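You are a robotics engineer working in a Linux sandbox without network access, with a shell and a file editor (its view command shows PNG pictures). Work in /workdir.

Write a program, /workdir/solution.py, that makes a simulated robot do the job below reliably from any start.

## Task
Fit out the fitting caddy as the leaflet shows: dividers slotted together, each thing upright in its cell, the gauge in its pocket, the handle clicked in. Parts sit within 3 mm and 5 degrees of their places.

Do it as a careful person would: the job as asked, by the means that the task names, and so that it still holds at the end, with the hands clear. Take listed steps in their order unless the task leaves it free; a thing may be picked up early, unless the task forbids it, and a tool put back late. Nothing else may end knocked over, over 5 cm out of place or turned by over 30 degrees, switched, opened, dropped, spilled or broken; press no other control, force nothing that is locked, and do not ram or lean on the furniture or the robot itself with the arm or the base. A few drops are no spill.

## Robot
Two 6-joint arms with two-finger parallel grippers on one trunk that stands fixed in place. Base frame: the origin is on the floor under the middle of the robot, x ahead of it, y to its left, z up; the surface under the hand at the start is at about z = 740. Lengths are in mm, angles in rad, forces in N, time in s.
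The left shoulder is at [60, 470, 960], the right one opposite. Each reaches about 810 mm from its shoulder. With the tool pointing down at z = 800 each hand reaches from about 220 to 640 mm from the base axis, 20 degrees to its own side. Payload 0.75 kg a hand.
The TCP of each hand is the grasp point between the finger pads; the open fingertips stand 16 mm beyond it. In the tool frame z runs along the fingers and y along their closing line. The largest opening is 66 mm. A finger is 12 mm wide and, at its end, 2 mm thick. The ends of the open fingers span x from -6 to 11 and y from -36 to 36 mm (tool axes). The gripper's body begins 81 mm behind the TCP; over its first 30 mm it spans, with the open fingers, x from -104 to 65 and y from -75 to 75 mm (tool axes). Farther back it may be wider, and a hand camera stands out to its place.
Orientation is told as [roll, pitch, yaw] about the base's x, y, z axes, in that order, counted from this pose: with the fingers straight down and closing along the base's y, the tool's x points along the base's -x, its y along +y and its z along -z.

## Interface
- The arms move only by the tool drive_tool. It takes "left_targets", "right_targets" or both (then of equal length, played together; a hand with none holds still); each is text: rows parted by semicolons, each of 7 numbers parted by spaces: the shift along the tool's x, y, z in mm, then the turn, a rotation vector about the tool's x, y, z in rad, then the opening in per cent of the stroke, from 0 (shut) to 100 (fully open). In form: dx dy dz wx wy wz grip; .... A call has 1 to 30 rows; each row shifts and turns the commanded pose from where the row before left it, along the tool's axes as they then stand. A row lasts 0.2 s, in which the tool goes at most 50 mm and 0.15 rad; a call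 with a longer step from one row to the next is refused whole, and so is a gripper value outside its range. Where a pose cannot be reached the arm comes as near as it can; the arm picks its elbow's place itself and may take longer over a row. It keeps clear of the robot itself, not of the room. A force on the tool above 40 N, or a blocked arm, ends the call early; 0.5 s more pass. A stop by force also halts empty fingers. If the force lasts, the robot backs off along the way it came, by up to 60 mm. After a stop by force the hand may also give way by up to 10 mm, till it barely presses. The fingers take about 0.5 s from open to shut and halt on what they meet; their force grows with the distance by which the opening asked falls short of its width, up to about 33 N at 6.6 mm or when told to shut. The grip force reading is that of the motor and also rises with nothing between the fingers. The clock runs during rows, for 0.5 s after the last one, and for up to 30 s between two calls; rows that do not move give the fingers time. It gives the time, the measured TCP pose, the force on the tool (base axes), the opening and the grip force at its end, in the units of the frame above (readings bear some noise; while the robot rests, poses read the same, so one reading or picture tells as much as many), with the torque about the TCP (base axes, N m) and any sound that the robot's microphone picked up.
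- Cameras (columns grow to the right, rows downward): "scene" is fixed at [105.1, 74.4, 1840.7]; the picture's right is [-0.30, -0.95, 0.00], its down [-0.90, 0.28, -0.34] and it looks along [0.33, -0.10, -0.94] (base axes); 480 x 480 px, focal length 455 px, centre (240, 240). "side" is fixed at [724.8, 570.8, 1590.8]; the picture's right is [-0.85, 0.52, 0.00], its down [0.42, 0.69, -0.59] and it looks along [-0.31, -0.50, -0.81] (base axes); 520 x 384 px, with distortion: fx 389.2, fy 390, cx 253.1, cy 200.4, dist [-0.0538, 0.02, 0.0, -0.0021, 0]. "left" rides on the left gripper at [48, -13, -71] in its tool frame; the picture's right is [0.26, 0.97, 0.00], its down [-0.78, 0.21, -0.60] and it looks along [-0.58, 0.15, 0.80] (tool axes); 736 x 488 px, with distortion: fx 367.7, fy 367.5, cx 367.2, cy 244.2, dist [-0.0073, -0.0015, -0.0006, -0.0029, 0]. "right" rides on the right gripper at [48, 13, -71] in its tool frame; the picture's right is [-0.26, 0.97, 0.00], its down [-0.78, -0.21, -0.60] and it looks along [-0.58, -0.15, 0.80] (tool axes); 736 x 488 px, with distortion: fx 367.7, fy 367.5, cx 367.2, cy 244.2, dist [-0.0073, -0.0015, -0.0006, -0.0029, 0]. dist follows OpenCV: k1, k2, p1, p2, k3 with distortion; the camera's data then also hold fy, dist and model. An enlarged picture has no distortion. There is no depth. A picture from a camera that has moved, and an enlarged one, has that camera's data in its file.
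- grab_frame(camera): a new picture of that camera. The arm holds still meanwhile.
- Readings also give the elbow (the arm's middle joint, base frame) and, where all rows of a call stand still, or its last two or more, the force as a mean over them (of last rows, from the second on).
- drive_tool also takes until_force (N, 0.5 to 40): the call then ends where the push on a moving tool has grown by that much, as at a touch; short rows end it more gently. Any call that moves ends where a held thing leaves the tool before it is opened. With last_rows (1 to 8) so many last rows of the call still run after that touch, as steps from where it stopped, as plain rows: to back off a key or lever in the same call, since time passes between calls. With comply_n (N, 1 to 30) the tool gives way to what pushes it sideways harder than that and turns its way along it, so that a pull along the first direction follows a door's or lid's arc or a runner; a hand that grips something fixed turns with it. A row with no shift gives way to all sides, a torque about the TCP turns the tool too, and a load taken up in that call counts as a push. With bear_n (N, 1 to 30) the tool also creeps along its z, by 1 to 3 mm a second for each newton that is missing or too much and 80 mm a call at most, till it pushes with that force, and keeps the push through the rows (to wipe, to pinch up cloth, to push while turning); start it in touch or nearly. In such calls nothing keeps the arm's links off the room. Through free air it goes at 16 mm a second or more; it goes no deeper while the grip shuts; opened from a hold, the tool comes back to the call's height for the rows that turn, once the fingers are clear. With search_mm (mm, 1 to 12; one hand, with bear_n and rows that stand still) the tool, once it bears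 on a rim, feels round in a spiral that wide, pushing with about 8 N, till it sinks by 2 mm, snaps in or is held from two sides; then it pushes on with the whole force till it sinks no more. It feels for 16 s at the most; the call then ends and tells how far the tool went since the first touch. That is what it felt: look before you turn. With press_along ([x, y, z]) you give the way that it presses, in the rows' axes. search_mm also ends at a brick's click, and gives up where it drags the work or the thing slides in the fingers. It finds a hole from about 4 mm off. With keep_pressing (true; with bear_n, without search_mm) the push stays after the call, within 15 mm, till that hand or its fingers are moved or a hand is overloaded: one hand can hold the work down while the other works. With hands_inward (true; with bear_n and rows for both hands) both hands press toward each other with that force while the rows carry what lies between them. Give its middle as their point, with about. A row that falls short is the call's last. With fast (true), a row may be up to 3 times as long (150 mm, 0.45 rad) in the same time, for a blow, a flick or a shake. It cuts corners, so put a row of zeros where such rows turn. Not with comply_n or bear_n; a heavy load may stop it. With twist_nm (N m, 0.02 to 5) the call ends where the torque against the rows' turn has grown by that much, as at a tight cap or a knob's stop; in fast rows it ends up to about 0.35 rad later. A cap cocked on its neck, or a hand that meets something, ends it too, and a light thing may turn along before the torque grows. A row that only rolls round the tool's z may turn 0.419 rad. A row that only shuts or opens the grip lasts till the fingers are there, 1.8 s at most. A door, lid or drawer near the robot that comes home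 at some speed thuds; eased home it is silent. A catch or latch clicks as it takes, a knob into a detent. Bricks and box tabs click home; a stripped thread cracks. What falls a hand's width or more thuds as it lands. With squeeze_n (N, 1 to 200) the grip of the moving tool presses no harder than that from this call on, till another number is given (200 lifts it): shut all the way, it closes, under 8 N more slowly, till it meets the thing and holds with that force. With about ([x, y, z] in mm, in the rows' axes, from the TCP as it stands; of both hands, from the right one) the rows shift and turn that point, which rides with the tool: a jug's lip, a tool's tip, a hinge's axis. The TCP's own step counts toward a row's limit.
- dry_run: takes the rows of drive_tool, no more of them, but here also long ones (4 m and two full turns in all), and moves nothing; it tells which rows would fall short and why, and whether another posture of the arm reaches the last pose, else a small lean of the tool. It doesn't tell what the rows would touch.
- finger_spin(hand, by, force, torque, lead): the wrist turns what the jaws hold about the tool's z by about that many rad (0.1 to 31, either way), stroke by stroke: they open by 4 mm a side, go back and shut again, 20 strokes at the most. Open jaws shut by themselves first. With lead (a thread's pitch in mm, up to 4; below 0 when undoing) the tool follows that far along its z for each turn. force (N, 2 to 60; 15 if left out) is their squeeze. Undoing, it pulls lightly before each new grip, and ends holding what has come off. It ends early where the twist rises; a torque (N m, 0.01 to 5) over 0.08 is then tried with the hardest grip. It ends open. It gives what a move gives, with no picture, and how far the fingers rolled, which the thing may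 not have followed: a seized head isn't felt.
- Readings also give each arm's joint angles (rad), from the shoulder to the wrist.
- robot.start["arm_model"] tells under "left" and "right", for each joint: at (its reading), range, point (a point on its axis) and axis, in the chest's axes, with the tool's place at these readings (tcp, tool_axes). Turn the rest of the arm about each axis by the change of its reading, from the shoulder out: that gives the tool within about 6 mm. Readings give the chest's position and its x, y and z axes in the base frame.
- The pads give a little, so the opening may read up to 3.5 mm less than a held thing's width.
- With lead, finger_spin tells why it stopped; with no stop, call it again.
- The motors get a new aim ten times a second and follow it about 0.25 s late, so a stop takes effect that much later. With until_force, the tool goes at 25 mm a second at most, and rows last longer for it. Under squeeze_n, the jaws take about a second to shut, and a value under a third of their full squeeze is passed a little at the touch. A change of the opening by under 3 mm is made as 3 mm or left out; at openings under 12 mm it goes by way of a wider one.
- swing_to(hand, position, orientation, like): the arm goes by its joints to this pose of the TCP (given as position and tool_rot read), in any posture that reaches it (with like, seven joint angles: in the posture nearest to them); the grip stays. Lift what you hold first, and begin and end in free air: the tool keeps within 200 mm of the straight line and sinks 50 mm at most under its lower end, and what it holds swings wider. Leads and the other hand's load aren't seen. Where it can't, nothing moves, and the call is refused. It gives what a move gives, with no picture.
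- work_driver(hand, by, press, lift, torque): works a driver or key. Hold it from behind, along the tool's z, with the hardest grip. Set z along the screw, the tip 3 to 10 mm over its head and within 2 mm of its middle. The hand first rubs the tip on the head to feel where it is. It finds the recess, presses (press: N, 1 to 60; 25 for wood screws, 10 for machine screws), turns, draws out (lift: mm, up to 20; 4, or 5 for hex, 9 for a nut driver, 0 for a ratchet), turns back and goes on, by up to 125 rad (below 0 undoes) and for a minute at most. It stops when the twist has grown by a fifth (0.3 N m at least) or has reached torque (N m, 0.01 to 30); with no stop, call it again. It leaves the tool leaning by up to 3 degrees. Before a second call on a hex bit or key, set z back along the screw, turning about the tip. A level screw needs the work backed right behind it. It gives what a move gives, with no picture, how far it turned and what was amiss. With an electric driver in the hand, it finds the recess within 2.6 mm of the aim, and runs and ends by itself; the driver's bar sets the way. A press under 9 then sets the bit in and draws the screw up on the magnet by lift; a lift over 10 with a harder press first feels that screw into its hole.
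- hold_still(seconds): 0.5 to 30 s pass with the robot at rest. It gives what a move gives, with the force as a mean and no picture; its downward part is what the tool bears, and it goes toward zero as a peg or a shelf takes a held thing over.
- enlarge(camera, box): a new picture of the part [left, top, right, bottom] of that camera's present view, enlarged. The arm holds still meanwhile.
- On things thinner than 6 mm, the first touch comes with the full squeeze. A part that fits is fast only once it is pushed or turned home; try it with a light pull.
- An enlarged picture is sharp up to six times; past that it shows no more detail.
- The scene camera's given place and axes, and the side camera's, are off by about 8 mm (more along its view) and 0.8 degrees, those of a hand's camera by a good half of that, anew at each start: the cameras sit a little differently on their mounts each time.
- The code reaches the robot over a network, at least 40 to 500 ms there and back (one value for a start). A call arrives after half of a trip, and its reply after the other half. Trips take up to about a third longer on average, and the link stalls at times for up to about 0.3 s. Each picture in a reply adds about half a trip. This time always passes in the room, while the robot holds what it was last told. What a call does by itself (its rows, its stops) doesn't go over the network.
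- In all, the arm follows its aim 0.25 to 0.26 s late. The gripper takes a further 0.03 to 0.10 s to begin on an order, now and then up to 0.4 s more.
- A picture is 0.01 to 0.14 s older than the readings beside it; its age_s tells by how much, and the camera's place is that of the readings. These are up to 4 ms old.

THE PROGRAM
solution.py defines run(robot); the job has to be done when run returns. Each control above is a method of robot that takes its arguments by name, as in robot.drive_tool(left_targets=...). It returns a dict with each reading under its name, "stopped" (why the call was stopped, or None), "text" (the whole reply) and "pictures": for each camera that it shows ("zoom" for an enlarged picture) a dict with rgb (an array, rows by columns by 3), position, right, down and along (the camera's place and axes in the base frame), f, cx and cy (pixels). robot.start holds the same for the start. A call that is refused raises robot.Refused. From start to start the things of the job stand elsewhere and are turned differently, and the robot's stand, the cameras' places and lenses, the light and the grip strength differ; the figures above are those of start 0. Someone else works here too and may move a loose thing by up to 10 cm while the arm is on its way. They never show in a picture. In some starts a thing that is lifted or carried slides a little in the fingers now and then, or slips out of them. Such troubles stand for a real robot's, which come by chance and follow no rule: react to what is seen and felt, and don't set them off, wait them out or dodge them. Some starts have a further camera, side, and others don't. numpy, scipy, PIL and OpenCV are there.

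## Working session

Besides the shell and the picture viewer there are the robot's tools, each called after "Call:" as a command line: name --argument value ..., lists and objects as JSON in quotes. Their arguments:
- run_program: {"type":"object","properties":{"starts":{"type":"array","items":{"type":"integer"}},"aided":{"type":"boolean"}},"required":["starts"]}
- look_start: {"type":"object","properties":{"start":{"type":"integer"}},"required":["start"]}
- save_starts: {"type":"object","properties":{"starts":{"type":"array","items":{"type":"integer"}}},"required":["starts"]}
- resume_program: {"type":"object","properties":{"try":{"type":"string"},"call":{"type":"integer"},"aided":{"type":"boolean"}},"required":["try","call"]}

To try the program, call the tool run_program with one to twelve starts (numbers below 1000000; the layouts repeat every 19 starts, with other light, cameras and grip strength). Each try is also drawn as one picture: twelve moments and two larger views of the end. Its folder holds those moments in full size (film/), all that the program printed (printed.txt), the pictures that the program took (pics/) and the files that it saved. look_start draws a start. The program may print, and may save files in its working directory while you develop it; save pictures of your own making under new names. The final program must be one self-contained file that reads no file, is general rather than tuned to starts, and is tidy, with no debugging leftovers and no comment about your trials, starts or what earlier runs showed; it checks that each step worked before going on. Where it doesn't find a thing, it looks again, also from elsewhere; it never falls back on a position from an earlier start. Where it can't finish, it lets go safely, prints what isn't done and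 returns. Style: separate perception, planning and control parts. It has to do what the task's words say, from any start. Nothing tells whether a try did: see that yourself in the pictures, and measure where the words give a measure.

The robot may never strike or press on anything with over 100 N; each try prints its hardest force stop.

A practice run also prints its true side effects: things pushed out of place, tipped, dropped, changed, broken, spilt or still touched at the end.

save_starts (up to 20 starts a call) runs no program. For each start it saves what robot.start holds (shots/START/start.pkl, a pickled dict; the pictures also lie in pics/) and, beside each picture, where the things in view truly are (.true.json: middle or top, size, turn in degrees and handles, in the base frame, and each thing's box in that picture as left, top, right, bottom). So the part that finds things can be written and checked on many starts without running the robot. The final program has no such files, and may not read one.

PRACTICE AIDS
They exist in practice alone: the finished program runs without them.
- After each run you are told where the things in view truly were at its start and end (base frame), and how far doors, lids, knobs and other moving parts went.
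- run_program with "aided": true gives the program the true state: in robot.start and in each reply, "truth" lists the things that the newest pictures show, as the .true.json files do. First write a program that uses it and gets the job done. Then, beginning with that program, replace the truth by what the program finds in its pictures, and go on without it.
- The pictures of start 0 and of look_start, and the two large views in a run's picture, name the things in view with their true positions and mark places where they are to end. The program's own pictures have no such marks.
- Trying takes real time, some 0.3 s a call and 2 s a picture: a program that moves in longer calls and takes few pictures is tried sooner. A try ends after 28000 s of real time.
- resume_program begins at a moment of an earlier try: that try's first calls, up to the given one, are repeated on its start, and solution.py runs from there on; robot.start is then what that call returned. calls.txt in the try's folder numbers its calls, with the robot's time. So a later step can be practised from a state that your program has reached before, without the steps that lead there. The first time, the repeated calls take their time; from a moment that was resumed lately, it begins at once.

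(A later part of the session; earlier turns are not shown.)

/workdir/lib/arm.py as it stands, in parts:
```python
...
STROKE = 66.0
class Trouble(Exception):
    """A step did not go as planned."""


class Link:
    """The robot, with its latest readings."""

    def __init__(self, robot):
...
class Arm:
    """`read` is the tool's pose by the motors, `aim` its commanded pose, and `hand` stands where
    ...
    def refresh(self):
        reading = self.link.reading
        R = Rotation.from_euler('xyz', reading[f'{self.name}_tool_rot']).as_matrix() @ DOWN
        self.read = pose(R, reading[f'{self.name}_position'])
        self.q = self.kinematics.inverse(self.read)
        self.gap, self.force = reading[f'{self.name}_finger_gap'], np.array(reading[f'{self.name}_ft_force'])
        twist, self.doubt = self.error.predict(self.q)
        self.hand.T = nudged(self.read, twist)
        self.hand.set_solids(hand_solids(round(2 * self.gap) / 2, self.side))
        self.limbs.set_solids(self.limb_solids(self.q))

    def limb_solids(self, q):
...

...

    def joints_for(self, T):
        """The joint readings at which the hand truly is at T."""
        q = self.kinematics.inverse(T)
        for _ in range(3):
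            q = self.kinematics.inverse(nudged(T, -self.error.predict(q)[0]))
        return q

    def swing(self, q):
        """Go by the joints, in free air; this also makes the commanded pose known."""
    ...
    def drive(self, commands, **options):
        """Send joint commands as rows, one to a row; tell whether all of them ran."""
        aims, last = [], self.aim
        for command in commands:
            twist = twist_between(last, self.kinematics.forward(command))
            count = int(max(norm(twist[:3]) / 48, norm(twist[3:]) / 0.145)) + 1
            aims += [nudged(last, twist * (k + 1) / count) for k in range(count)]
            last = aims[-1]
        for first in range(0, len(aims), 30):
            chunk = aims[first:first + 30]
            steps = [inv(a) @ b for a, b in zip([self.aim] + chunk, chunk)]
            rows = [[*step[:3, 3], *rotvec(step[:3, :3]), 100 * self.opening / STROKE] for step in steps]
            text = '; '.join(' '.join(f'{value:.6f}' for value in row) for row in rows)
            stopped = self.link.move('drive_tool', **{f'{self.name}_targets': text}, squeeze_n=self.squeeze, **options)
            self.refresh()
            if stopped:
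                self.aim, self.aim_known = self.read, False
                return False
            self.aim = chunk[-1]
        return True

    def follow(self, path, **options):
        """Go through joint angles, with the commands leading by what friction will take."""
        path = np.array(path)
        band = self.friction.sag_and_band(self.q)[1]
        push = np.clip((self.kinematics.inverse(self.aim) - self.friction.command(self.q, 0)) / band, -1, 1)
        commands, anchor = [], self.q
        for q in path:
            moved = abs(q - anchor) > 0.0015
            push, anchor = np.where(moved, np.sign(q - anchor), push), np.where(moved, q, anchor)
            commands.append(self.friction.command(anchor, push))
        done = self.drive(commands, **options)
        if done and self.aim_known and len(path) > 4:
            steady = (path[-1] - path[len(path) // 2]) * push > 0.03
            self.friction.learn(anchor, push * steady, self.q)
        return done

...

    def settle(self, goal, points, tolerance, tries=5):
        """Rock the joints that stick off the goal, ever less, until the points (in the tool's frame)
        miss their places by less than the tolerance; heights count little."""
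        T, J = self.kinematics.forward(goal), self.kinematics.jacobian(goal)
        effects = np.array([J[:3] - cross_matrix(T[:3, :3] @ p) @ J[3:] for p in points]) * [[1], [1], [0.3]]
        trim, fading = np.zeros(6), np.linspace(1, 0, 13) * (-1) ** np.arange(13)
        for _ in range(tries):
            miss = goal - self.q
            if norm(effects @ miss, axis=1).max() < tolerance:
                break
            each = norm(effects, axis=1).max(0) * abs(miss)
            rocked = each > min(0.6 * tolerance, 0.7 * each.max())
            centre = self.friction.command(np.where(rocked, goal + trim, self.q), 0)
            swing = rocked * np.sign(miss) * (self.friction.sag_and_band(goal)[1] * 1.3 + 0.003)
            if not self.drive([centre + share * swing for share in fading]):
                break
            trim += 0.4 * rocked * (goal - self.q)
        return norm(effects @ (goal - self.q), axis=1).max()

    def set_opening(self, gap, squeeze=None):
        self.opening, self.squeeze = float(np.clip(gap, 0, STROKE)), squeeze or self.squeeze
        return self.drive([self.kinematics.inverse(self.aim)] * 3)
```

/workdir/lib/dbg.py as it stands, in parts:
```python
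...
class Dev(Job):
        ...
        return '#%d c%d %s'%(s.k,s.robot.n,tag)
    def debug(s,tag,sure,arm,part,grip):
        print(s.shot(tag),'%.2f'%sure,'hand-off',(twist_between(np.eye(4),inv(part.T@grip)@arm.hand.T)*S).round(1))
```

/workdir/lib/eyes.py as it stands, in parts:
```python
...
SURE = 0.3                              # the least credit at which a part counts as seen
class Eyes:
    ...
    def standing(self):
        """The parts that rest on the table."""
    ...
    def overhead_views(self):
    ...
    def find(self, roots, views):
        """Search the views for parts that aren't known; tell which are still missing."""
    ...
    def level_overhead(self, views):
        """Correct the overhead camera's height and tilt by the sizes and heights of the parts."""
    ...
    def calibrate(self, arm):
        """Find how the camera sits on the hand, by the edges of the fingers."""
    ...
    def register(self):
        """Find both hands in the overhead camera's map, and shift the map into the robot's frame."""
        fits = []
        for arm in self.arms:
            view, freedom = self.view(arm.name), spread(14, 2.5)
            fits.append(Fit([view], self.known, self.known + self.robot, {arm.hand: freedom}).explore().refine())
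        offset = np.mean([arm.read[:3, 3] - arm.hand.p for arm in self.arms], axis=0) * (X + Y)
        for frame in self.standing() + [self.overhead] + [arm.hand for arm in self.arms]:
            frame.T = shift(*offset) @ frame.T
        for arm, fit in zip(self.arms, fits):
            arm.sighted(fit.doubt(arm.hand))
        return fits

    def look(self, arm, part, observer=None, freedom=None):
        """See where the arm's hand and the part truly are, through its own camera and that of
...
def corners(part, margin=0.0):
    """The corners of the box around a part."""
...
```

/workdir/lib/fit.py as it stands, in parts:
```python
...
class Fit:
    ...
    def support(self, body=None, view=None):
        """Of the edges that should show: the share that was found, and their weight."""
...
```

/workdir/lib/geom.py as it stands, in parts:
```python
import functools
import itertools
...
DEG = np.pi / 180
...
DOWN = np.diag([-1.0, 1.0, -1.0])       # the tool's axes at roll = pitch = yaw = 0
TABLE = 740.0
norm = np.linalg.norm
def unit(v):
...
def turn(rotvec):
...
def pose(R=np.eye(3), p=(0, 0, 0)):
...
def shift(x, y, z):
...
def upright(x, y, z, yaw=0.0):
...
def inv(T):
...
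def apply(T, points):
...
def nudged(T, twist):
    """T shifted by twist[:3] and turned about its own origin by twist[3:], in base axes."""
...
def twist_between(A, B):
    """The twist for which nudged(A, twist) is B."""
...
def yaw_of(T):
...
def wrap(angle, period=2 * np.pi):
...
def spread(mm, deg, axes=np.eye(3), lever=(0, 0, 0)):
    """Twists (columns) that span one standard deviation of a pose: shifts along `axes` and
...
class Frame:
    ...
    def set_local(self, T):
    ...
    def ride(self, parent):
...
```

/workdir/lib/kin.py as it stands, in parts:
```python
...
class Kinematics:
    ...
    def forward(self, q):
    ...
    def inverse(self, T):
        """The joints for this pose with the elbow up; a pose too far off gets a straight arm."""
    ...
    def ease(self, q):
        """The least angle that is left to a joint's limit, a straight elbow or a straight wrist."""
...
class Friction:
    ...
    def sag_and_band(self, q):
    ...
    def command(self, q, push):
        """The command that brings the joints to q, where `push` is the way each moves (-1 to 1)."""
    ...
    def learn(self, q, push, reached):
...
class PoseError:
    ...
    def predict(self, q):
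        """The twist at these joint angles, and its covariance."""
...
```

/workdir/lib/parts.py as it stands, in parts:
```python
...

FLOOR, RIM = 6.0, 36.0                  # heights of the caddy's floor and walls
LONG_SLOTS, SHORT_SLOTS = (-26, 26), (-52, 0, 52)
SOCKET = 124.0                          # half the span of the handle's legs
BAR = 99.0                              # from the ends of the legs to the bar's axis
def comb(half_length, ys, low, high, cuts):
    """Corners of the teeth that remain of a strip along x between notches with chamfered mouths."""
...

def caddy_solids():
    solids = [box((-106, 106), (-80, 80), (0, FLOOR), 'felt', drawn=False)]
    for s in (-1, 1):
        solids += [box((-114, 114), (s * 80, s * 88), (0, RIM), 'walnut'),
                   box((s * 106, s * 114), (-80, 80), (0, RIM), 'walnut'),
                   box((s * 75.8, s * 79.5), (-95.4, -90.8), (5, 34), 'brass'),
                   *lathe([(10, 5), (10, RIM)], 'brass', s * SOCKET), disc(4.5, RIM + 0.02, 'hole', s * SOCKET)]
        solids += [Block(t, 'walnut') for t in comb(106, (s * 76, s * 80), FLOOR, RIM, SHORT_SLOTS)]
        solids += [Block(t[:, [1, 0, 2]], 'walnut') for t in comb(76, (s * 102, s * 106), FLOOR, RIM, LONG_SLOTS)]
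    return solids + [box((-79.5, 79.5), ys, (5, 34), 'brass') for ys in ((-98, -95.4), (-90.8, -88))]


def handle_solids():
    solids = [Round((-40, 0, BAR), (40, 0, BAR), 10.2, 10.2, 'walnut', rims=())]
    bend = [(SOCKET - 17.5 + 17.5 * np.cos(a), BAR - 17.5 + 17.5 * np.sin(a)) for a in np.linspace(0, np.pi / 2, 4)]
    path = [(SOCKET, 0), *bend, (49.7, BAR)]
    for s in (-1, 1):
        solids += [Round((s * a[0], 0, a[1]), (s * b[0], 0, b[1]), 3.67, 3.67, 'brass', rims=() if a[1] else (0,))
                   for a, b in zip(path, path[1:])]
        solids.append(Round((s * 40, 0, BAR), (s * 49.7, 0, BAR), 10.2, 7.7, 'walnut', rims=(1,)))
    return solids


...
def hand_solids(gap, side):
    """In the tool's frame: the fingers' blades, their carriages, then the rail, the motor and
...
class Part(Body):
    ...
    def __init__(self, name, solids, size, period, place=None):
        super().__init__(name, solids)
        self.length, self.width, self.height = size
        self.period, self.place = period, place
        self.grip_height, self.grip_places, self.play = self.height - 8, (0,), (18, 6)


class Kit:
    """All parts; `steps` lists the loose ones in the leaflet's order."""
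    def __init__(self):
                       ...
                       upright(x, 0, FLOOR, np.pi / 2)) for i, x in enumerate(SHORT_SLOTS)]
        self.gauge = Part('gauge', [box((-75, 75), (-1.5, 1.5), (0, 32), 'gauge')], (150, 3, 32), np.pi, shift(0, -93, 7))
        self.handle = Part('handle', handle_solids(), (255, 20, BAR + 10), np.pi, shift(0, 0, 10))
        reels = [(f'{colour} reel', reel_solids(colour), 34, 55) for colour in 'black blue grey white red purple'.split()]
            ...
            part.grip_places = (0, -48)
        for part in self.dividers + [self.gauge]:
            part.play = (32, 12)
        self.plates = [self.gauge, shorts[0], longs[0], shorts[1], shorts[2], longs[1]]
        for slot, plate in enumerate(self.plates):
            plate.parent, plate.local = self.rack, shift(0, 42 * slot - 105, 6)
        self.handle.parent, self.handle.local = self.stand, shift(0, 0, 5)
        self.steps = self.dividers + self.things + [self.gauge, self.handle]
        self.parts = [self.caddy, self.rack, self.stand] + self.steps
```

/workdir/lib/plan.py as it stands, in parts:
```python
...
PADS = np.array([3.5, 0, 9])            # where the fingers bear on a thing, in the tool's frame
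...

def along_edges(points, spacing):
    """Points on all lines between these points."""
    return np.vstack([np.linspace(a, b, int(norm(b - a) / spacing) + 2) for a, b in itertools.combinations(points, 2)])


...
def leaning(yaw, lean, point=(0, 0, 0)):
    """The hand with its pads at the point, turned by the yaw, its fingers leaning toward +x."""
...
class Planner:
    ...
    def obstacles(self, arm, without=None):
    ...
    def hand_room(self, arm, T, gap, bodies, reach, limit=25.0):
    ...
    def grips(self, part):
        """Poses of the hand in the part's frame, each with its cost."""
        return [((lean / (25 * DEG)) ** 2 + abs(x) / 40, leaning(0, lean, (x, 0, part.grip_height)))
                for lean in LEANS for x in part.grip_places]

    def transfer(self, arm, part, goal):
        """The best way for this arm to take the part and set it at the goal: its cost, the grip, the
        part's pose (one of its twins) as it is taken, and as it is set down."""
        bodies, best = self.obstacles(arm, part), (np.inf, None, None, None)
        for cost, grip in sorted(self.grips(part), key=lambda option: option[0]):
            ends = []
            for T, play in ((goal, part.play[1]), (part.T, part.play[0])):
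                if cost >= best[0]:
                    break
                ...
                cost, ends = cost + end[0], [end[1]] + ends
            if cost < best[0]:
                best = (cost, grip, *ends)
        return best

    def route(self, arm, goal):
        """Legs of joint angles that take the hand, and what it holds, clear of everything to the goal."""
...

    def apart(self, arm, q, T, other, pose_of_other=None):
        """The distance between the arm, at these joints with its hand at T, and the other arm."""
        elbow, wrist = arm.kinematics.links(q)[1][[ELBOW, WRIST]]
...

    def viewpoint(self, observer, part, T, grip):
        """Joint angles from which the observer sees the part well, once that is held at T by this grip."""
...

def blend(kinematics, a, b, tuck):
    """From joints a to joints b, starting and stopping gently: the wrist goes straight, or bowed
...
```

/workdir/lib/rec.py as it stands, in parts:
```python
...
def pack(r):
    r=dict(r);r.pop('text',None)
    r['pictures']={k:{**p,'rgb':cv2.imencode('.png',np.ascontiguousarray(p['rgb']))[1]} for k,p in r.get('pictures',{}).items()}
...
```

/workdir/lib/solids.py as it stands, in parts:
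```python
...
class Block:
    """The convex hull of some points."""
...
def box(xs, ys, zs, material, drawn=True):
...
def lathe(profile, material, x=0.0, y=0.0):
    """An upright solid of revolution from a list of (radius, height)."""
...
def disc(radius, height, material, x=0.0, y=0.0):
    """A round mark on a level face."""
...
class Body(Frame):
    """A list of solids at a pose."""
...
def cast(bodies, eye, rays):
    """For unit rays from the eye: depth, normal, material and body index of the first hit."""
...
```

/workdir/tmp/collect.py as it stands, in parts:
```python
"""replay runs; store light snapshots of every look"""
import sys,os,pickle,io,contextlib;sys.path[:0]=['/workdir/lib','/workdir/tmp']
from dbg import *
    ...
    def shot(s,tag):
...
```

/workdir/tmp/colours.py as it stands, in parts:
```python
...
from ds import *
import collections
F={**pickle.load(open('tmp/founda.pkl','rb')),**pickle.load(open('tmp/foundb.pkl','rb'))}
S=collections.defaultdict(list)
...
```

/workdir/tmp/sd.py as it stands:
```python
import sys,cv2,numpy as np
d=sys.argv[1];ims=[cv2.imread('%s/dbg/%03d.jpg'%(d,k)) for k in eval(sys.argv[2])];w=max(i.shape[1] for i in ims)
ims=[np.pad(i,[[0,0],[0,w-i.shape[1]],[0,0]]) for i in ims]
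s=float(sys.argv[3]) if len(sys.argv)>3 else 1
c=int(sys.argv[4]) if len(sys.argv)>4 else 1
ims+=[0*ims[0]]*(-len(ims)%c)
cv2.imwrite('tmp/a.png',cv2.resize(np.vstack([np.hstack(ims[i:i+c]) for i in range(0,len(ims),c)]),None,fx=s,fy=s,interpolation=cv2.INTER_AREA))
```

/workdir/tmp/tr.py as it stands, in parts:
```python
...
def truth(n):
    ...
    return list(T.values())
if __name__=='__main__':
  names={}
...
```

View /workdir/tmp/a.png

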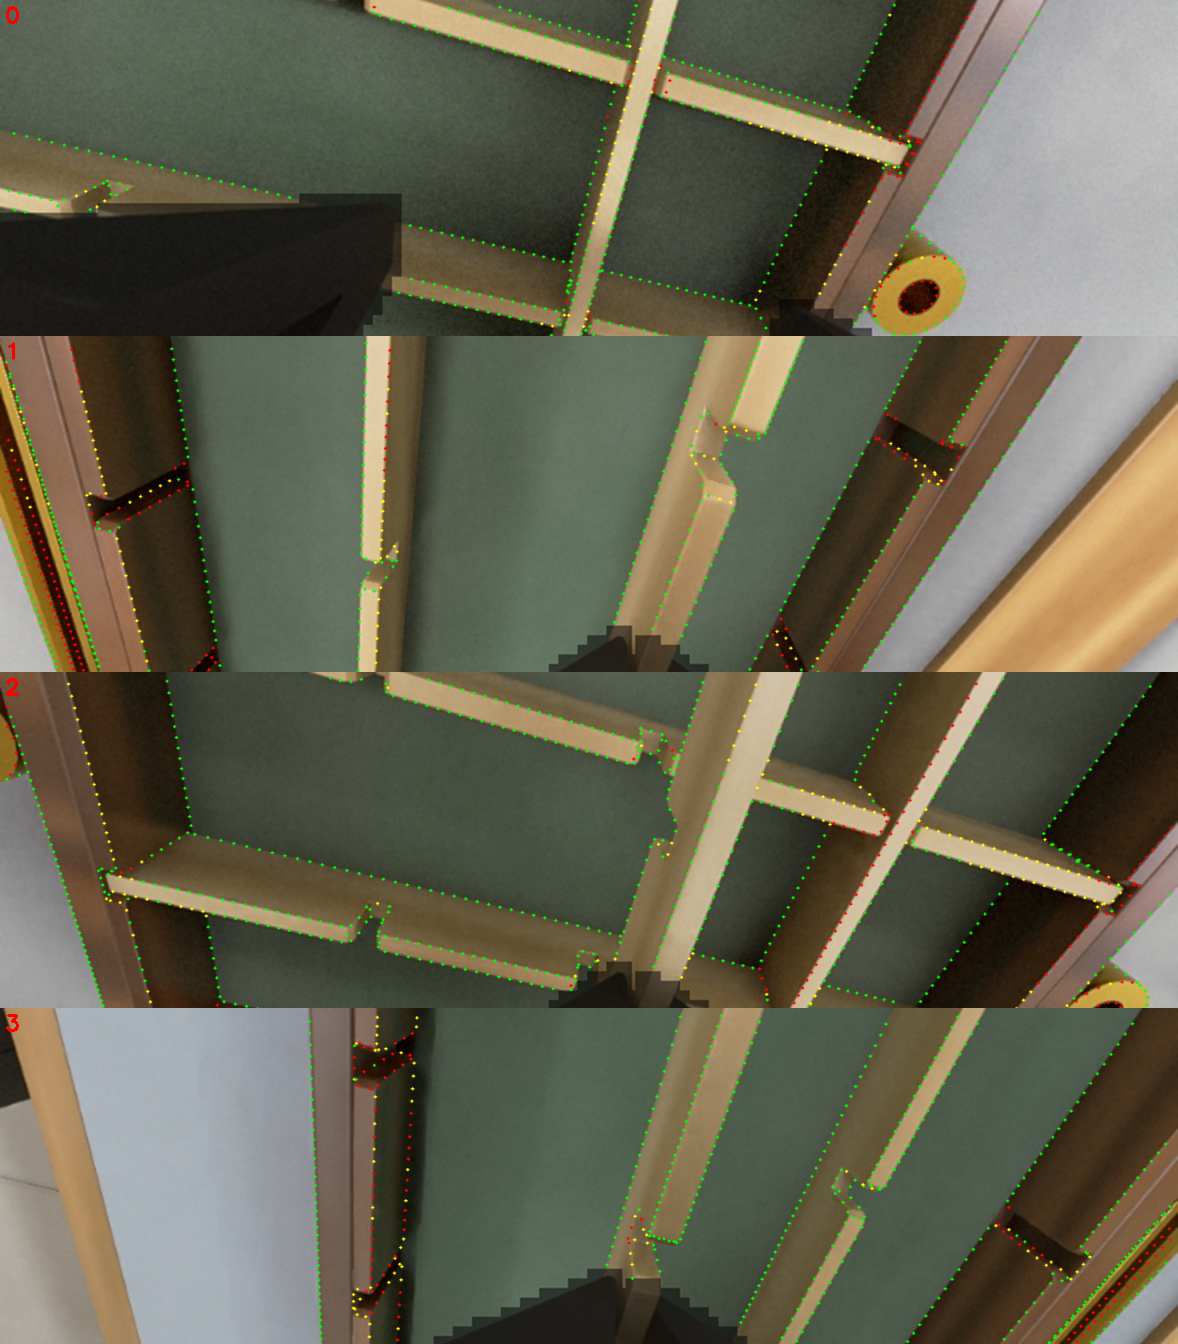

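```bash
cd /workdir
python - <<'E'
s=open('lib/parts.py').read()
s=s.replace("FLOOR, RIM = 6.0, 36.0 ","FLOOR, RIM = 6.0, 35.4 ")
a=s.index("def caddy_solids");b=s.index("def handle_solids")
s=s[:a]+'''def caddy_solids():
    solids = [box((-106, 106), (-80, 80), (0, FLOOR), 'felt', drawn=False)]
    for s in (-1, 1):
        solids += [box((-114, 114), (s * 80, s * 88), (0, RIM), 'walnut'),
                   box((s * 106, s * 114), (-80, 80), (0, RIM), 'walnut'),
                   box((s * 76, s * 79), (-95, -91), (POCKET, 35), 'brass'),
                   box((-79, 79), (2 * s - 93, 5 * s - 93), (POCKET, 35), 'brass'),
                   *lathe([(9.75, 0), (9.75, 35.6)], 'brass', s * SOCKET), disc(4.1, 35.62, 'hole', s * SOCKET)]
        solids += [Block(t, 'walnut') for t in comb(106, (s * 76, s * 80), FLOOR, RIM, SHORT_SLOTS)]
        solids += [Block(t[:, [1, 0, 2]], 'walnut') for t in comb(76, (s * 102.1, s * 106), FLOOR, RIM, LONG_SLOTS)]
    return solids + [box((-79, 79), (-98, -88), (0, POCKET), 'brass')]


'''+s[b:]
s=s.replace("LONG_SLOTS, SHORT_SLOTS =","POCKET = 20.0                           # height of the pocket's floor\nLONG_SLOTS, SHORT_SLOTS =")
s=s.replace("shift(0, -93, 7))","shift(0, -93, POCKET))").replace("np.pi, shift(0, 0, 10))","np.pi, shift(0, 0, FLOOR))")
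s=s.replace('''        for part in self.dividers + [self.gauge]:
            part.play = (32, 12)
''','''        for part in self.dividers + [self.gauge]:
            part.play, part.tip, part.setback = (32, 12), part.length / 2, 1.5
        self.gauge.grip_places = (0, -25)
        self.handle.grip_height, self.handle.play, self.handle.tip, self.handle.setback = BAR, (26, 20), SOCKET, 0.0
        self.handle.grip_rolls = np.array([0, 15, -15, 30, -30, 42, -42, 54, -54]) * DEG
        self.things[8].grip_height = 28
''')
s=s.replace("self.grip_height, self.grip_places, self.play = self.height - 8, (0,), (18, 6)","self.grip_height, self.grip_places, self.grip_rolls, self.play = self.height - 8, (0,), (0,), (18, 6)")
open('lib/parts.py','w').write(s)

s=open('lib/plan.py').read()
s=s.replace('''        return [((lean / (25 * DEG)) ** 2 + abs(x) / 40, leaning(0, lean, (x, 0, part.grip_height)))
                for lean in LEANS for x in part.grip_places]''','''        return [((np.hypot(lean, roll) / (25 * DEG)) ** 2 + abs(x) / 40,
                 pose(turn(X * roll), (x, 0, part.grip_height)) @ leaning(0, lean))
                for lean in LEANS for x in part.grip_places for roll in part.grip_rolls]''')
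s=s.replace('''    def transfer(self, arm, part, goal):
        """The best way for this arm to take the part and set it at the goal: its cost, the grip, the
        part's pose (one of its twins) as it is taken, and as it is set down."""
        bodies, best = self.obstacles(arm, part), (np.inf, None, None, None)
''','''    def transfer(self, arm, part, start, goal, bound=np.inf):
        """The best way, if any costs less than the bound, for this arm to bring the part from the
        start to the goal."""
        bodies, best = self.obstacles(arm, part), Transfer(bound, None, None, None, None)
''')
s=s.replace("(part.T, part.play[0])","(start, part.play[0])").replace("if cost >= best[0]:","if cost >= best.cost:")
s=s.replace('''            if cost < best[0]:
                best = (cost, grip, *ends)
        return best
''','''            if cost < best.cost:
                best = Transfer(cost, arm, grip, *ends)
        return best

    def next_transfer(self, part):
        """Straight to the part's place, or to a spot on the table from where the other arm takes it on."""
        goal, best = self.kit.caddy.T @ part.place, Transfer(np.inf, None, None, None, None)
        nearest = sorted(self.arms, key=lambda arm: norm(arm.kinematics.shoulder - part.p))
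        for arm in nearest:
            best = min(best, self.transfer(arm, part, part.T, goal, best.cost), key=lambda way: way.cost)
        direct = True
        if part in self.kit.things and best.cost > HANDING_OVER + 2:
            for spot in self.free_spots(part)[:3]:
                second = self.transfer(nearest[1], part, spot, goal, best.cost - HANDING_OVER)
                first = self.transfer(nearest[0], part, part.T, spot, best.cost - HANDING_OVER - second.cost)
                if first.arm and second.arm:
                    best, direct = first._replace(cost=first.cost + second.cost + HANDING_OVER), False
        return best, direct

    def free_spots(self, part):
        """Poses on the table with room around them, first those that both arms reach best."""
        grid = np.array(list(itertools.product(range(240, 560, 15), range(-300, 300, 15), [TABLE + 4])), float)
        room = np.min([body.distance(grid) for body in self.obstacles(self.arms[0], part)], axis=0)
        edges = self.eyes.table.equations
        on_table = (grid[:, :2] @ edges[:, :2].T + edges[:, 2]).max(1) < -15
        reach = np.max([norm(grid - arm.kinematics.shoulder, axis=1) for arm in self.arms], axis=0)
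        cost, spots = np.where(on_table & (room > 36), reach - 1.2 * np.minimum(room, 60), np.inf), []
        while np.isfinite(cost.min()) and len(spots) < 6:
            x, y, _ = point = grid[cost.argmin()]
            spots += [upright(x, y, TABLE, yaw_of(self.kit.caddy.T))]
            cost[norm(grid - point, axis=1) < 40] = np.inf
        return spots
''')
s=s.replace('''

def along_edges''','''HANDING_OVER = 3.0                      # what it costs to pass a thing on to the other arm

# `start` and `goal` are the twins of the part's poses for which the grip holds.
Transfer = collections.namedtuple('Transfer', 'cost arm grip start goal')


def along_edges''')
a=s.index("    def viewpoint(self");b=s.index("def blend(")
s=s[:a]+'''    def viewpoint(self, observer, part, T):
        """Joint angles from which the observer sees the caddy and the held part well, once that is at T."""
        worker, stages = self.other(observer), []
        for height in (12, 75):
            hand = shift(0, 0, height) @ T @ inv(part.local)
            stages += [Body('hand', worker.hand.solids, hand), Body('arm', worker.limb_solids(worker.joints_for(hand)))]
        marks = [apply(shift(0, 0, 25) @ T @ inv(part.T), along_edges(corners(part, 1), 25)),
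                 along_edges(corners(self.kit.caddy)[1::2], 25)]
        target = (2 * marks[0].mean(0) + marks[1].mean(0)) / 3
        bodies, mount = self.obstacles(worker, part), observer.camera.local
        window = unit([-0.09 * observer.side, 0.12, 1])     # the line of sight between the open fingers
        sight = mount[:3, :3] @ window
        options = [observer.q]
        for azimuth, (elevation, distance) in itertools.product(np.arange(54, 200, 18) * DEG * observer.side,
                                                                ((33, 440), (45, 420), (58, 400))):
            ray = turn(Z * azimuth) @ turn(-Y * elevation * DEG) @ -X
            R = Rotation.align_vectors([ray, np.cross(Z, ray)], [sight, Y], [np.inf, 1])[0].as_matrix()
            options.append(observer.joints_for(pose(R, target - distance * ray - R @ mount[:3, 3])))
        best = (-np.inf, None)
        for q in options:
            hand = Body('hand', hand_solids(STROKE, observer.side), observer.hand_at(q))
            camera = hand.T @ mount
            eye, ray = camera[:3, 3], unit(target - camera[:3, 3])
            if (observer.kinematics.ease(q) < 0.1 or ray @ camera[:3, :3] @ window < 0.96 or norm(eye - target) > 520
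                    or self.hand_room(observer, hand.T, STROKE, bodies, 0) < 20
                    or self.apart(observer, q, hand.T, worker, stages) < 70):
                continue
            seen = [np.mean(cast(stages[:2] + [hand] + hiding, eye, unit(points - eye))[0] > norm(points - eye, axis=1))
                    for points, hiding in zip(marks, (bodies, []))]
            across = abs(ray @ T[:3, 1]) if part.radius > 60 else 0.55
            worth = seen[0] + 0.6 * seen[1] - 0.3 * abs(ray[2]) - 0.8 * (across - 0.55) ** 2 + 0.1 * (q is observer.q)
            best = max(best, (worth, q), key=lambda option: option[0])
        return best[1]


'''+s[b:]
s=s.replace('''    def apart(self, arm, q, T, other, pose_of_other=None):
        """The distance between the arm, at these joints with its hand at T, and the other arm."""''','''    def apart(self, arm, q, T, other, pose_of_other=None):
        """The distance between the arm, at these joints with its hand at T, and the other arm."""''')
open('lib/plan.py','w').write(s)
s=open('lib/geom.py').read()
s=s.replace("import functools","import collections\nimport functools")
open('lib/geom.py','w').write(s)

s=open('lib/arm.py').read()
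s=s.replace('''    def joints_for(self, T):''','''    def hand_at(self, q):
        return nudged(self.kinematics.forward(q), self.error.predict(q)[0])

    def joints_for(self, T):''')
a=s.index("    def follow(self");b=s.index("    def settle(self")
s=s[:a]+'''    def follow(self, path):
        """Go through joint angles. The commands lead by what friction will take, and take that up
        before the move begins, so that the joints start together."""
        path, anchor = np.array(path), self.q
        band = self.friction.sag_and_band(anchor)[1]
        push = np.clip((self.kinematics.inverse(self.aim) - self.friction.command(anchor, 0)) / band, -1, 1)
        ahead = path[min(2, len(path) - 1)] - anchor
        push = np.where(abs(ahead) > 0.003, np.sign(ahead), push)
        commands = [self.friction.command(anchor, push)]
        for q in path:
            moved = abs(q - anchor) > 0.0015
            push, anchor = np.where(moved, np.sign(q - anchor), push), np.where(moved, q, anchor)
            commands.append(self.friction.command(anchor, push))
        self.drive(commands)
        if self.aim_known and len(path) > 4:
            steady = (path[-1] - path[len(path) // 2]) * push > 0.03
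            self.friction.learn(anchor, push * steady, self.q)

    def glide(self, T, step=6.0):
        """Take the hand to T in a straight line; tell how far it stays above that."""
        twist = twist_between(self.hand.T, T)
        length = max(norm(twist[:3]), 200 * norm(twist[3:]))
        start, end, count = self.q, self.joints_for(T), int(length / step) + 1
        if length > 160 or self.kinematics.ease(end) < -0.15:
            raise Trouble(f'the {self.name} hand cannot go straight there')
        line = [self.kinematics.inverse(nudged(self.hand.T, twist * k / count)) for k in range(count + 1)]
        self.follow([q + (start - line[0]) * (1 - k / count) + (end - line[-1]) * k / count
                     for k, q in enumerate(line)][1:])
        return self.hand.p[2] - T[2, 3]

    def lower(self, T, stride=14.0):
        """Go down to T by stages, and stop where the hand is held up; tell whether it got there."""
        start, twist = self.hand.T, twist_between(self.hand.T, T)
        count = int(abs(twist[2]) / stride) + 1
        return all(self.glide(nudged(start, twist * (k + 1) / count), 4.0) < 6 for k in range(count))

    def rise(self, height):
        self.glide(shift(0, 0, height) @ self.hand.T, 5.0)

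'''+s[b:]
s=s.replace('''            if not self.drive([centre + share * swing for share in fading]):
                break
''','''            self.drive([centre + share * swing for share in fading])
''')
s=s.replace('''"""Send joint commands as rows, one to a row; tell whether all of them ran."""''','''"""Send joint commands as rows, one to a row."""''')
s=s.replace('''                return False
            self.aim = chunk[-1]
        return True
''','''                raise Stopped(f'the {self.name} arm was stopped')
            self.aim = chunk[-1]
''')
s=s.replace('''    """A step did not go as planned."""
''','''    """A step did not go as planned."""


class Stopped(Trouble):
    """The robot ended a move early."""
''')
s=s.replace("        return self.drive([self.kinematics.inverse(self.aim)] * 3)","        self.drive([self.kinematics.inverse(self.aim)] * 3)")
open('lib/arm.py','w').write(s)
s=open('lib/eyes.py').read()
s=s.replace('''        for arm, fit in zip(self.arms, fits):
            arm.sighted''','''        self.table = ConvexHull(np.vstack([corners(part)[:, :2] for part in self.standing()]))
        for arm, fit in zip(self.arms, fits):
            arm.sighted''')
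open('lib/eyes.py','w').write(s)
E
cat > lib/job.py <<'E'
from plan import *

# ======================================================================================
# The job.
# ======================================================================================

HOVER = 45.0


def misplacement(part, goal):
    """The twist from the nearest twin of the goal to the part, in that twin's axes."""
    local = inv(goal) @ part.T
    yaw = yaw_of(local)
    twin = upright(0, 0, 0, yaw - (wrap(yaw, part.period) if part.period else 0))
    return twist_between(np.eye(4), inv(twin) @ local)


class Job:
    def __init__(self, robot):
        self.link, self.kit = Link(robot), Kit()
        self.arms = [Arm(self.link, name) for name in ('left', 'right')]
        self.eyes = Eyes(self.link, self.kit, self.arms)
        self.planner = Planner(self.kit, self.eyes)

    def parking(self, arm):
        return arm.kinematics.inverse(leaning(-0.5 * arm.side, 0, (170, 475 * arm.side, 1120)))

    def survey(self):
        for arm in self.arms:
            arm.swing(self.parking(arm))
            self.eyes.calibrate(arm)
        views = self.eyes.overhead_views()
        missing = self.eyes.find([self.kit.caddy, self.kit.rack, self.kit.stand] + self.kit.things, views)
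        self.eyes.level_overhead(views)
        self.eyes.register()

    def travel(self, arm, goal):
        other = self.planner.other(arm)
        legs = self.planner.route(arm, goal) if self.planner.apart(arm, goal, arm.hand_at(goal), other) > 60 else None
        if legs is None and not other.held and abs(other.q - self.parking(other)).max() > 0.1:
            self.travel(other, self.parking(other))
            legs = self.planner.route(arm, goal)
        if legs is None:
            raise Trouble(f'no free way for the {arm.name} hand')
        for leg in legs:
            arm.follow(leg[1:])
        if not arm.aim_known:
            arm.swing(goal)

    def see(self, tag, arm, part, observer=None, loose=1.0):
        if arm.held is part:
            freedom = spread(loose * np.array([1, 0.4, 1]), loose * np.array([1, 1.2, 0.7]), arm.hand.T[:3, :3], arm.hand.p - part.p)
        elif part.parent in (self.kit.rack, self.kit.stand):
            freedom = spread(loose * np.array([1.5, 0.6, 0.3]), loose * np.array([1.5, 0.2, 0.3]), part.T[:3, :3])
        elif part in self.kit.things:
            freedom = spread(2 * loose, 2 * loose)[:, FLAT]
        else:
            freedom = spread(loose * np.array([0.6, 0.5, 1]), loose * np.array([1, 0.5, 0.3]), part.T[:3, :3])
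        sure = self.eyes.look(arm, part, observer, freedom)
        self.debug(tag, sure, arm, part)
        if sure < SURE:
            raise Trouble(f'the {part.name} is not where it was')

    def take(self, arm, part, grip):
        arm.opening = STROKE
        self.travel(arm, arm.joints_for(shift(0, 0, HOVER) @ part.T @ grip))
        self.see('above', arm, part)
        arm.opening = min(part.width + part.play[0], STROKE)
        arm.glide(shift(0, 0, 25) @ part.T @ grip)
        if not arm.lower(part.T @ grip):
            raise Trouble(f'the fingers landed on something at the {part.name}')
        for _ in range(3):
            arm.settle(arm.joints_for(part.T @ grip), [PADS], 1.3, 3)
            self.see('around', arm, part, loose=0.6)
            if norm(apply(arm.hand.T, PADS) - apply(part.T @ grip, PADS)) < 2.2:
                break
        arm.set_opening(0, 200)
        self.hold(arm, part, grip)
        arm.rise(HOVER)

    def hold(self, arm, part, grip):
        """The fingers have shut: they centre the part, and turn it flat between them."""
        part.ride(arm.hand)
        error, arm.held = twist_between(inv(grip), part.local), part
        pads = apply(inv(part.local), PADS)
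        local = nudged(inv(grip), error * [1, 0, 1, 0, 1, 0])
        part.set_local(local)

    def let_go(self, arm, parent):
        part, arm.held = arm.held, None
        part.ride(parent)
        bodies = self.planner.obstacles(arm, part)
        for play in (20, 14, 10, 7, 5):
            gap = min(part.width + play, STROKE)
            if self.planner.hand_room(arm, arm.hand.T, gap, bodies, arm.hand.p[0]) > 1.5:
                break
        arm.set_opening(gap)

    def bring(self, arm, part, T, watched=True):
        """Carry the held part to T, and have the other hand watch."""
        self.travel(arm, arm.joints_for(T @ inv(part.local)))
        observer = self.planner.other(arm)
        view = self.planner.viewpoint(observer, part, T @ shift(0, 0, TABLE + FLOOR - T[2, 3])) if watched else None
        if view is None:
            return None
        if view is not observer.q:
            observer.opening = STROKE
            self.travel(observer, view)
        return observer

    def set_down(self, arm, part, support, place):
        """Stand a thing at its place in the caddy, or (with no support) on the table."""
        def goal():
            return support.T @ place if support else place

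        def hand_for(height):
            return shift(0, 0, height) @ goal() @ inv(part.local)
        observer = self.bring(arm, part, shift(0, 0, 60 if support else 35) @ goal(), watched=bool(support))
        self.see('over', arm, part, observer, 2.0)
        arm.glide(hand_for(34))
        arm.settle(arm.joints_for(hand_for(34)), [part.local[:3, 3]], 2.0, 2)
        if not arm.lower(hand_for(5)):
            raise Trouble(f'the {part.name} caught on something')
        self.see('low', arm, part, observer)
        for _ in range(5):
            arm.settle(arm.joints_for(hand_for(5)), [part.local[:3, 3]], 0.8, 4)
            arm.glide(hand_for(-1), 3.0)
            self.see('down', arm, part, observer)
            if not support or norm(misplacement(part, goal())[:2]) < 1.5:
                break
            arm.glide(hand_for(5), 3.0)
        self.let_go(arm, support)
        part.T = upright(*part.p[:2], goal()[2, 3], yaw_of(part.T))
        arm.rise(HOVER)
        self.see('left', arm, part, observer)

    def slot_in(self, arm, part, place):
        """Put a plate or the handle in by one end first: that end is set in short of its place and
        pushed home, which lines up the other."""
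        caddy = self.kit.caddy
        end = np.sign((arm.kinematics.shoulder - caddy.p) @ (caddy.T @ place)[:3, 0])
        tips = np.array([[end * part.tip, 0, 0], [-end * part.tip, 0, 0]])

        def part_at(height, slant, push):
            tip = tips[0] + [end * push, 0, RIM + height - place[2, 3]]
            return caddy.T @ place @ pose(turn(Y * end * slant / (2 * part.tip)), tip) @ shift(*-tips[0])

        def hand_for(*stage):
            return part_at(*stage) @ inv(part.local)

        def state(tag, loose=1.0):
            """For both ends: how far they are along the slot, beside it, and above the rim."""
            self.see(tag, arm, part, observer, loose)
            ends = (apply(inv(caddy.T @ place) @ part.T, tips) - tips) * [end, 1, 1] + [0, 0, place[2, 3] - RIM]
            print('      ', ends.round(1).ravel())
            return ends

        observer = self.bring(arm, part, part_at(34, 9, 0))
        ends = state('over', 2.0)
        for _ in range(14):
            if ends[:, 2].max() < -2.5:
                break
            if ends[0, 2] < -2.5:
                if part.setback:
                    arm.glide(hand_for(-5, 9, 2.0), 2.0)
                arm.glide(hand_for(-8, 4, 2 * part.setback), 2.0)
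                ends = state('second')
                continue
            above = (4, 9, -part.setback)
            arm.glide(hand_for(*above))
            for _ in range(3):
                arm.settle(arm.joints_for(hand_for(*above)), apply(part.local, tips), 0.7)
                ends = state('near')
                if abs(ends[:, :2] - [-part.setback, 0]).max() < 1.1:
                    break
            arm.glide(hand_for(-5, 9, -part.setback), 3.0)
            ends = state('first')
        else:
            raise Trouble(f'the {part.name} does not go in')
        arm.lower(hand_for(place[2, 3] - RIM - 1.5, 0, 0))
        state('down')
        if part is self.kit.handle:
            self.press(arm, part, state)
        self.let_go(arm, caddy)
        arm.rise(HOVER)
        self.see('left', arm, part, observer, 2.0)

    def fit_part(self, part):
        while True:
            way, direct = self.planner.next_transfer(part)
            if way.arm is None:
                raise Trouble(f'the {part.name} is out of reach')
            self.debug_plan(part, way, direct)
            part.T, place = way.start, inv(self.kit.caddy.T) @ way.goal
            self.take(way.arm, part, way.grip)
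            if not direct:
                self.set_down(way.arm, part, None, way.goal)
            elif part in self.kit.things:
                return self.set_down(way.arm, part, self.kit.caddy, place)
            else:
                return self.slot_in(way.arm, part, place)
E
python - <<'E'
s=open('/workdir/lib/dbg.py').read()
a=s.index("    def debug(s")
s=s[:a]+'''    def debug(s,tag,sure,arm,part):
        f=s.eyes.fit;o=s.shot(tag)+' %.2f'%sure+' sup '+'/'.join('%.2f'%f.support(part,v)[0] for v in f.views)+' all '+'/'.join('%.2f'%f.support(None,v)[0] for v in f.views)
        if tag in('above','around'): e=twist_between(np.eye(4),inv(part.T@s.way.grip)@arm.hand.T)
        elif arm.held: e=misplacement(part,s.kit.caddy.T@part.place if s.direct else s.way.goal);o+=' gap %.1f sl %s'%(arm.gap,(twist_between(inv(s.way.grip)@shift(*apply(s.way.grip,PADS)),part.local@shift(*apply(s.way.grip,PADS)))*S).round(1))
        else: e=misplacement(part,s.kit.caddy.T@part.place if s.direct else s.way.goal)
        print(' ',o,(e*S).round(1))
    def debug_plan(s,part,way,direct):
        s.way,s.direct=way,direct;g=way.grip
        print(part.name,way.arm.name,'direct' if direct else 'HANDOVER','cost %.1f lean %.0f x %.0f'%(way.cost,np.degrees(np.arccos(-g[2,2]))*np.sign(g[0,2]+1e-6),apply(g,PADS)[0]),'cpu %.0f t %.0f'%(time.process_time(),s.link.reading['t']))
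    def press(s,arm,part,state):
        for d in (5,10,15,20):
            try: arm.glide(shift(0,0,-d)@arm.hand.T,3.0)
            except Stopped: pass
            print(arm.force,[l for l in s.link.reading.get('text','').splitlines() if not l.startswith(('left','right','chest','t:'))],[k for k in s.link.reading if not k.startswith(('left','right','chest'))]);state('press')
'''
open('/workdir/lib/dbg.py','w').write(s)
s=open('/workdir/lib/rec.py').read()
s=s.replace("r=dict(r);r.pop('text',None)","r=dict(r)")
open('/workdir/lib/rec.py','w').write(s)
E
cat > tmp/mock.py <<'E'
"""planning check with an ideal robot and no pictures"""
import sys,os,pickle,io,contextlib;sys.path[:0]=['/workdir/lib','/workdir/tmp']
from dbg import *
from tr import truth
FOUND={}
for f in __import__('glob').glob('/workdir/tmp/found*.pkl'): FOUND.update(pickle.load(open(f,'rb')))
class Robot(rec.Replay):
    def __init__(s,n): s.start=pickle.load(open(f'/workdir/shots/{n}/start.pkl','rb'));s.n=0
class Mock(Dev):
    def __init__(s,n):
        super().__init__(Robot(n));s.nn=n;s.log=[];J=s
        def put(a,q):
            T=a.kinematics.forward(q);r=J.link.reading;r[a.name+'_position']=T[:3,3];r[a.name+'_tool_rot']=Rotation.from_matrix(T[:3,:3]@DOWN).as_euler('xyz');r[a.name+'_finger_gap']=max(a.opening,a.held.width if a.held else J.way.arm is a and J.part.width or 0) if a.opening<1 else a.opening;a.aim=T;a.aim_known=True;a.refresh()
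        for a in s.arms:
            a.swing=lambda q,a=a:put(a,q);a.follow=lambda p,a=a:(put(a,p[-1]),J.log.append((a.name,len(p),min(a.kinematics.ease(q) for q in p))));a.drive=lambda c,a=a:put(a,a.q)
    def survey(s):
        F=FOUND[s.nn+19];T=truth(s.nn);P=np.array([t['centre'][:2] for t in T]);K=s.kit
        mine=np.array([F[b.name][:2,3] for b in K.plates+K.things[:9]]);tr=np.array([P[norm(P-m,axis=1).argmin()] for m in mine-np.median([m-P[norm(P-m,axis=1).argmin()] for m in mine[6:]],0)])
        A=np.linalg.lstsq(np.c_[mine,np.ones(15)],tr,rcond=None)[0]
        for b in K.parts:
            if b.parent is None: M=F[b.name].copy();M[:2,3]=np.r_[M[:2,3],1]@A;b.T=M
        s.eyes.known=list(K.parts);s.eyes.table=ConvexHull(np.vstack([corners(p)[:,:2] for p in s.eyes.standing()]))
        for a in s.arms: a.swing(s.parking(a))
    def see(s,tag,arm,part,observer=None,loose=1):
        if tag=='over' and observer is None and s.direct: s.out.append('NOVIEW')
    def press(s,*a): pass
    def debug_plan(s,part,way,direct):
        s.way,s.direct,s.part=way,direct,part
        s.out.append('%s%s%.0f/%.0f'%(way.arm.name[0],'' if direct else '>',np.degrees(np.arccos(-way.grip[2,2]))*np.sign(way.grip[0,2]+1e-6),way.cost))
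if __name__=='__main__':
  for n in eval(sys.argv[1]):
    J=Mock(n);J.out=[];J.survey();t=time.time()
    for p in J.kit.steps:
        try:
            with contextlib.redirect_stdout(io.StringIO()): J.fit_part(p)
        except Trouble as e:
            J.out.append('[%s]'%e);p.ride(J.kit.caddy);p.local=p.place
            for a in J.arms: a.held=None;a.opening=66;a.swing(J.parking(a))
    print(n,' '.join(J.out),'rows',sum(l[1] for l in J.log),'ease %.2f'%min(l[2] for l in J.log),'%.0fs'%(time.time()-t),flush=True)
E
(python tmp/mock.py "range(0,19,2)" > tmp/o1.txt 2>&1 & python tmp/mock.py "range(1,19,2)" > tmp/o2.txt 2>&1; wait); cat tmp/o1.txt tmp/o2.txt
```

```text
0 l0/1 l12/2 l0/1 l12/2 l21/4 r28/2 r12/1 r12/0 r0/0 r21/1 r12/0 r0/0 r0/1 r-12/10 r0/1 r0/1 r0/1 l0/3 l26/1 rows 2100 ease 0.18 20s
2 l0/1 l0/1 l0/1 l0/1 l-12/2 r>12/5 l28/2 r35/3 r28/2 r21/1 r41/4 r28/2 r12/1 r12/1 [the pincushion is out of reach] r21/2 r12/1 r0/1 l0/3 l36/3 rows 1906 ease 0.07 26s
4 l0/1 l0/1 l0/1 l0/1 l0/1 r0/0 r12/1 r21/1 r35/4 r12/1 r21/1 r28/4 r>12/4 l0/1 r>21/11 l0/7 r>0/4 l0/1 r>0/4 l0/1 r>0/4 l0/1 l0/3 l26/1 rows 2554 ease 0.13 35s
6 l0/1 l0/2 l12/1 l0/1 l0/1 r12/0 r12/1 r28/2 l28/2 r12/1 r21/2 r35/5 r>0/5 l21/2 [the pincushion is out of reach] r>0/5 l21/2 r>0/5 l21/2 r>0/5 l21/2 l0/6 r46/5 rows 2423 ease 0.12 31s
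8 l12/2 l21/3 l12/1 l12/3 l28/8 r35/4 r21/2 r12/1 r12/0 r28/2 r21/1 r21/1 r12/1 r-12/12 r12/1 r0/1 r0/1 l0/3 r36/3 rows 2058 ease 0.04 18s
10 l0/1 l12/2 l0/1 l0/1 l12/2 r>0/4 l21/1 r41/4 r28/2 r12/1 r>0/4 l21/1 r28/3 r21/1 r12/1 r>0/16 l-12/13 r28/2 r12/2 r0/1 l0/2 l31/2 rows 2324 ease 0.02 33s
12 l0/1 l0/1 l0/1 l0/1 l12/1 r>0/4 l21/1 r>0/4 l21/1 r28/3 r28/2 l41/4 r35/3 r21/2 r12/1 r>0/15 l-12/12 r28/2 r-21/2 r0/1 l0/2 l26/2 rows 2462 ease 0.12 34s
14 l0/1 l12/6 [no free way for the left hand] l0/1 l12/1 l12/3 r>0/4 l12/0 r>0/4 l12/1 r35/4 r28/2 l41/4 r35/4 r28/1 r21/1 r>0/13 l-12/10 r28/3 r-21/3 r12/1 l0/3 l32/2 rows 2372 ease 0.06 31s
16 l0/1 l0/1 l0/1 l0/1 l0/1 r12/0 r12/1 r28/2 l21/1 r12/1 r21/2 r35/5 l35/5 [the pincushion is out of reach] r>12/5 l12/2 r>0/5 l12/1 r>0/5 l12/2 l0/4 r26/2 rows 2354 ease 0.11 32s
18 l0/1 [the long divider 2 is out of reach] l0/1 l0/1 l0/1 r>0/4 l0/0 l0/0 r35/4 r28/2 r>0/3 l0/0 r>0/3 l0/0 l28/2 r21/1 r>0/13 l-12/9 r>0/4 l0/1 r28/3 r12/1 l0/3 l15/1 rows 2481 ease 0.16 39s
1 l0/1 [the long divider 2 is out of reach] l0/1 l0/1 l12/4 r41/6 r28/3 r21/1 r12/0 r35/4 r21/1 r21/1 r0/1 [the pincushion is out of reach] r21/2 r12/1 r0/1 l0/3 l36/3 rows 1733 ease 0.12 25s
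3 l0/1 l0/1 l0/1 l0/1 l12/2 r>0/3 l0/0 r>21/4 l0/0 r41/4 l28/2 r>12/4 l0/0 r41/4 r28/2 r21/2 r>0/12 l-12/9 r28/3 r21/2 r12/1 l0/3 l32/2 rows 2516 ease 0.06 31s
5 l12/2 l28/5 l12/1 l12/3 l28/6 r>0/7 l41/4 r41/4 r28/2 r21/1 r41/5 r28/2 r21/1 r12/1 [the pincushion is out of reach] r21/2 r28/3 r0/1 l0/3 l57/9 rows 1901 ease 0.14 22s
7 l0/1 l0/1 l0/1 l0/1 l0/1 r>0/3 l0/0 l35/4 l35/4 r28/3 l12/1 r>0/3 l0/0 r35/3 r21/1 r>0/12 l-12/9 r>0/4 l0/1 r28/4 r21/2 l0/3 l15/1 rows 2597 ease 0.17 32s
9 l0/1 l0/1 l0/1 l0/1 l0/1 r>0/4 l12/0 r>0/4 l0/0 r41/4 r28/2 r>0/4 l12/0 r>0/4 l0/0 r28/2 r28/2 r>12/13 l-12/9 r>12/5 l12/1 r-21/4 r12/1 l0/3 l19/1 rows 2629 ease 0.20 43s
11 l0/1 l0/1 l0/1 l0/1 l0/1 r>0/3 l0/0 r>0/3 l0/0 r41/4 r28/2 l0/0 r>0/3 l0/0 l12/0 r21/1 r>0/12 l-12/9 r35/4 r21/3 r12/1 l0/3 l19/1 rows 2486 ease 0.12 34s
13 l0/2 l12/2 l0/1 l12/2 l21/4 r>0/5 l28/2 r35/3 r21/2 r12/0 r35/4 r21/1 r12/0 r12/1 [the pincushion is out of reach] r21/2 r12/1 r12/1 l0/3 r46/6 rows 2116 ease 0.04 30s
15 l0/1 [the long divider 2 is out of reach] l0/1 l0/1 [the short divider 3 is out of reach] r>0/4 l12/0 r>0/4 l12/0 r41/5 r28/2 r>21/5 l12/0 r>12/4 l12/0 r28/3 r21/1 r>12/13 l-12/10 r>0/5 l12/1 r28/3 r12/1 l0/3 l26/2 rows 2516 ease 0.15 44s
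17 l0/1 l0/1 l0/1 l0/1 l0/1 r>0/4 l12/0 r28/3 r21/1 r12/0 r41/5 r28/2 r12/0 r0/1 r>0/13 l-12/10 r28/2 r-12/2 r0/1 l0/2 l19/1 rows 2252 ease 0.14 31s
```

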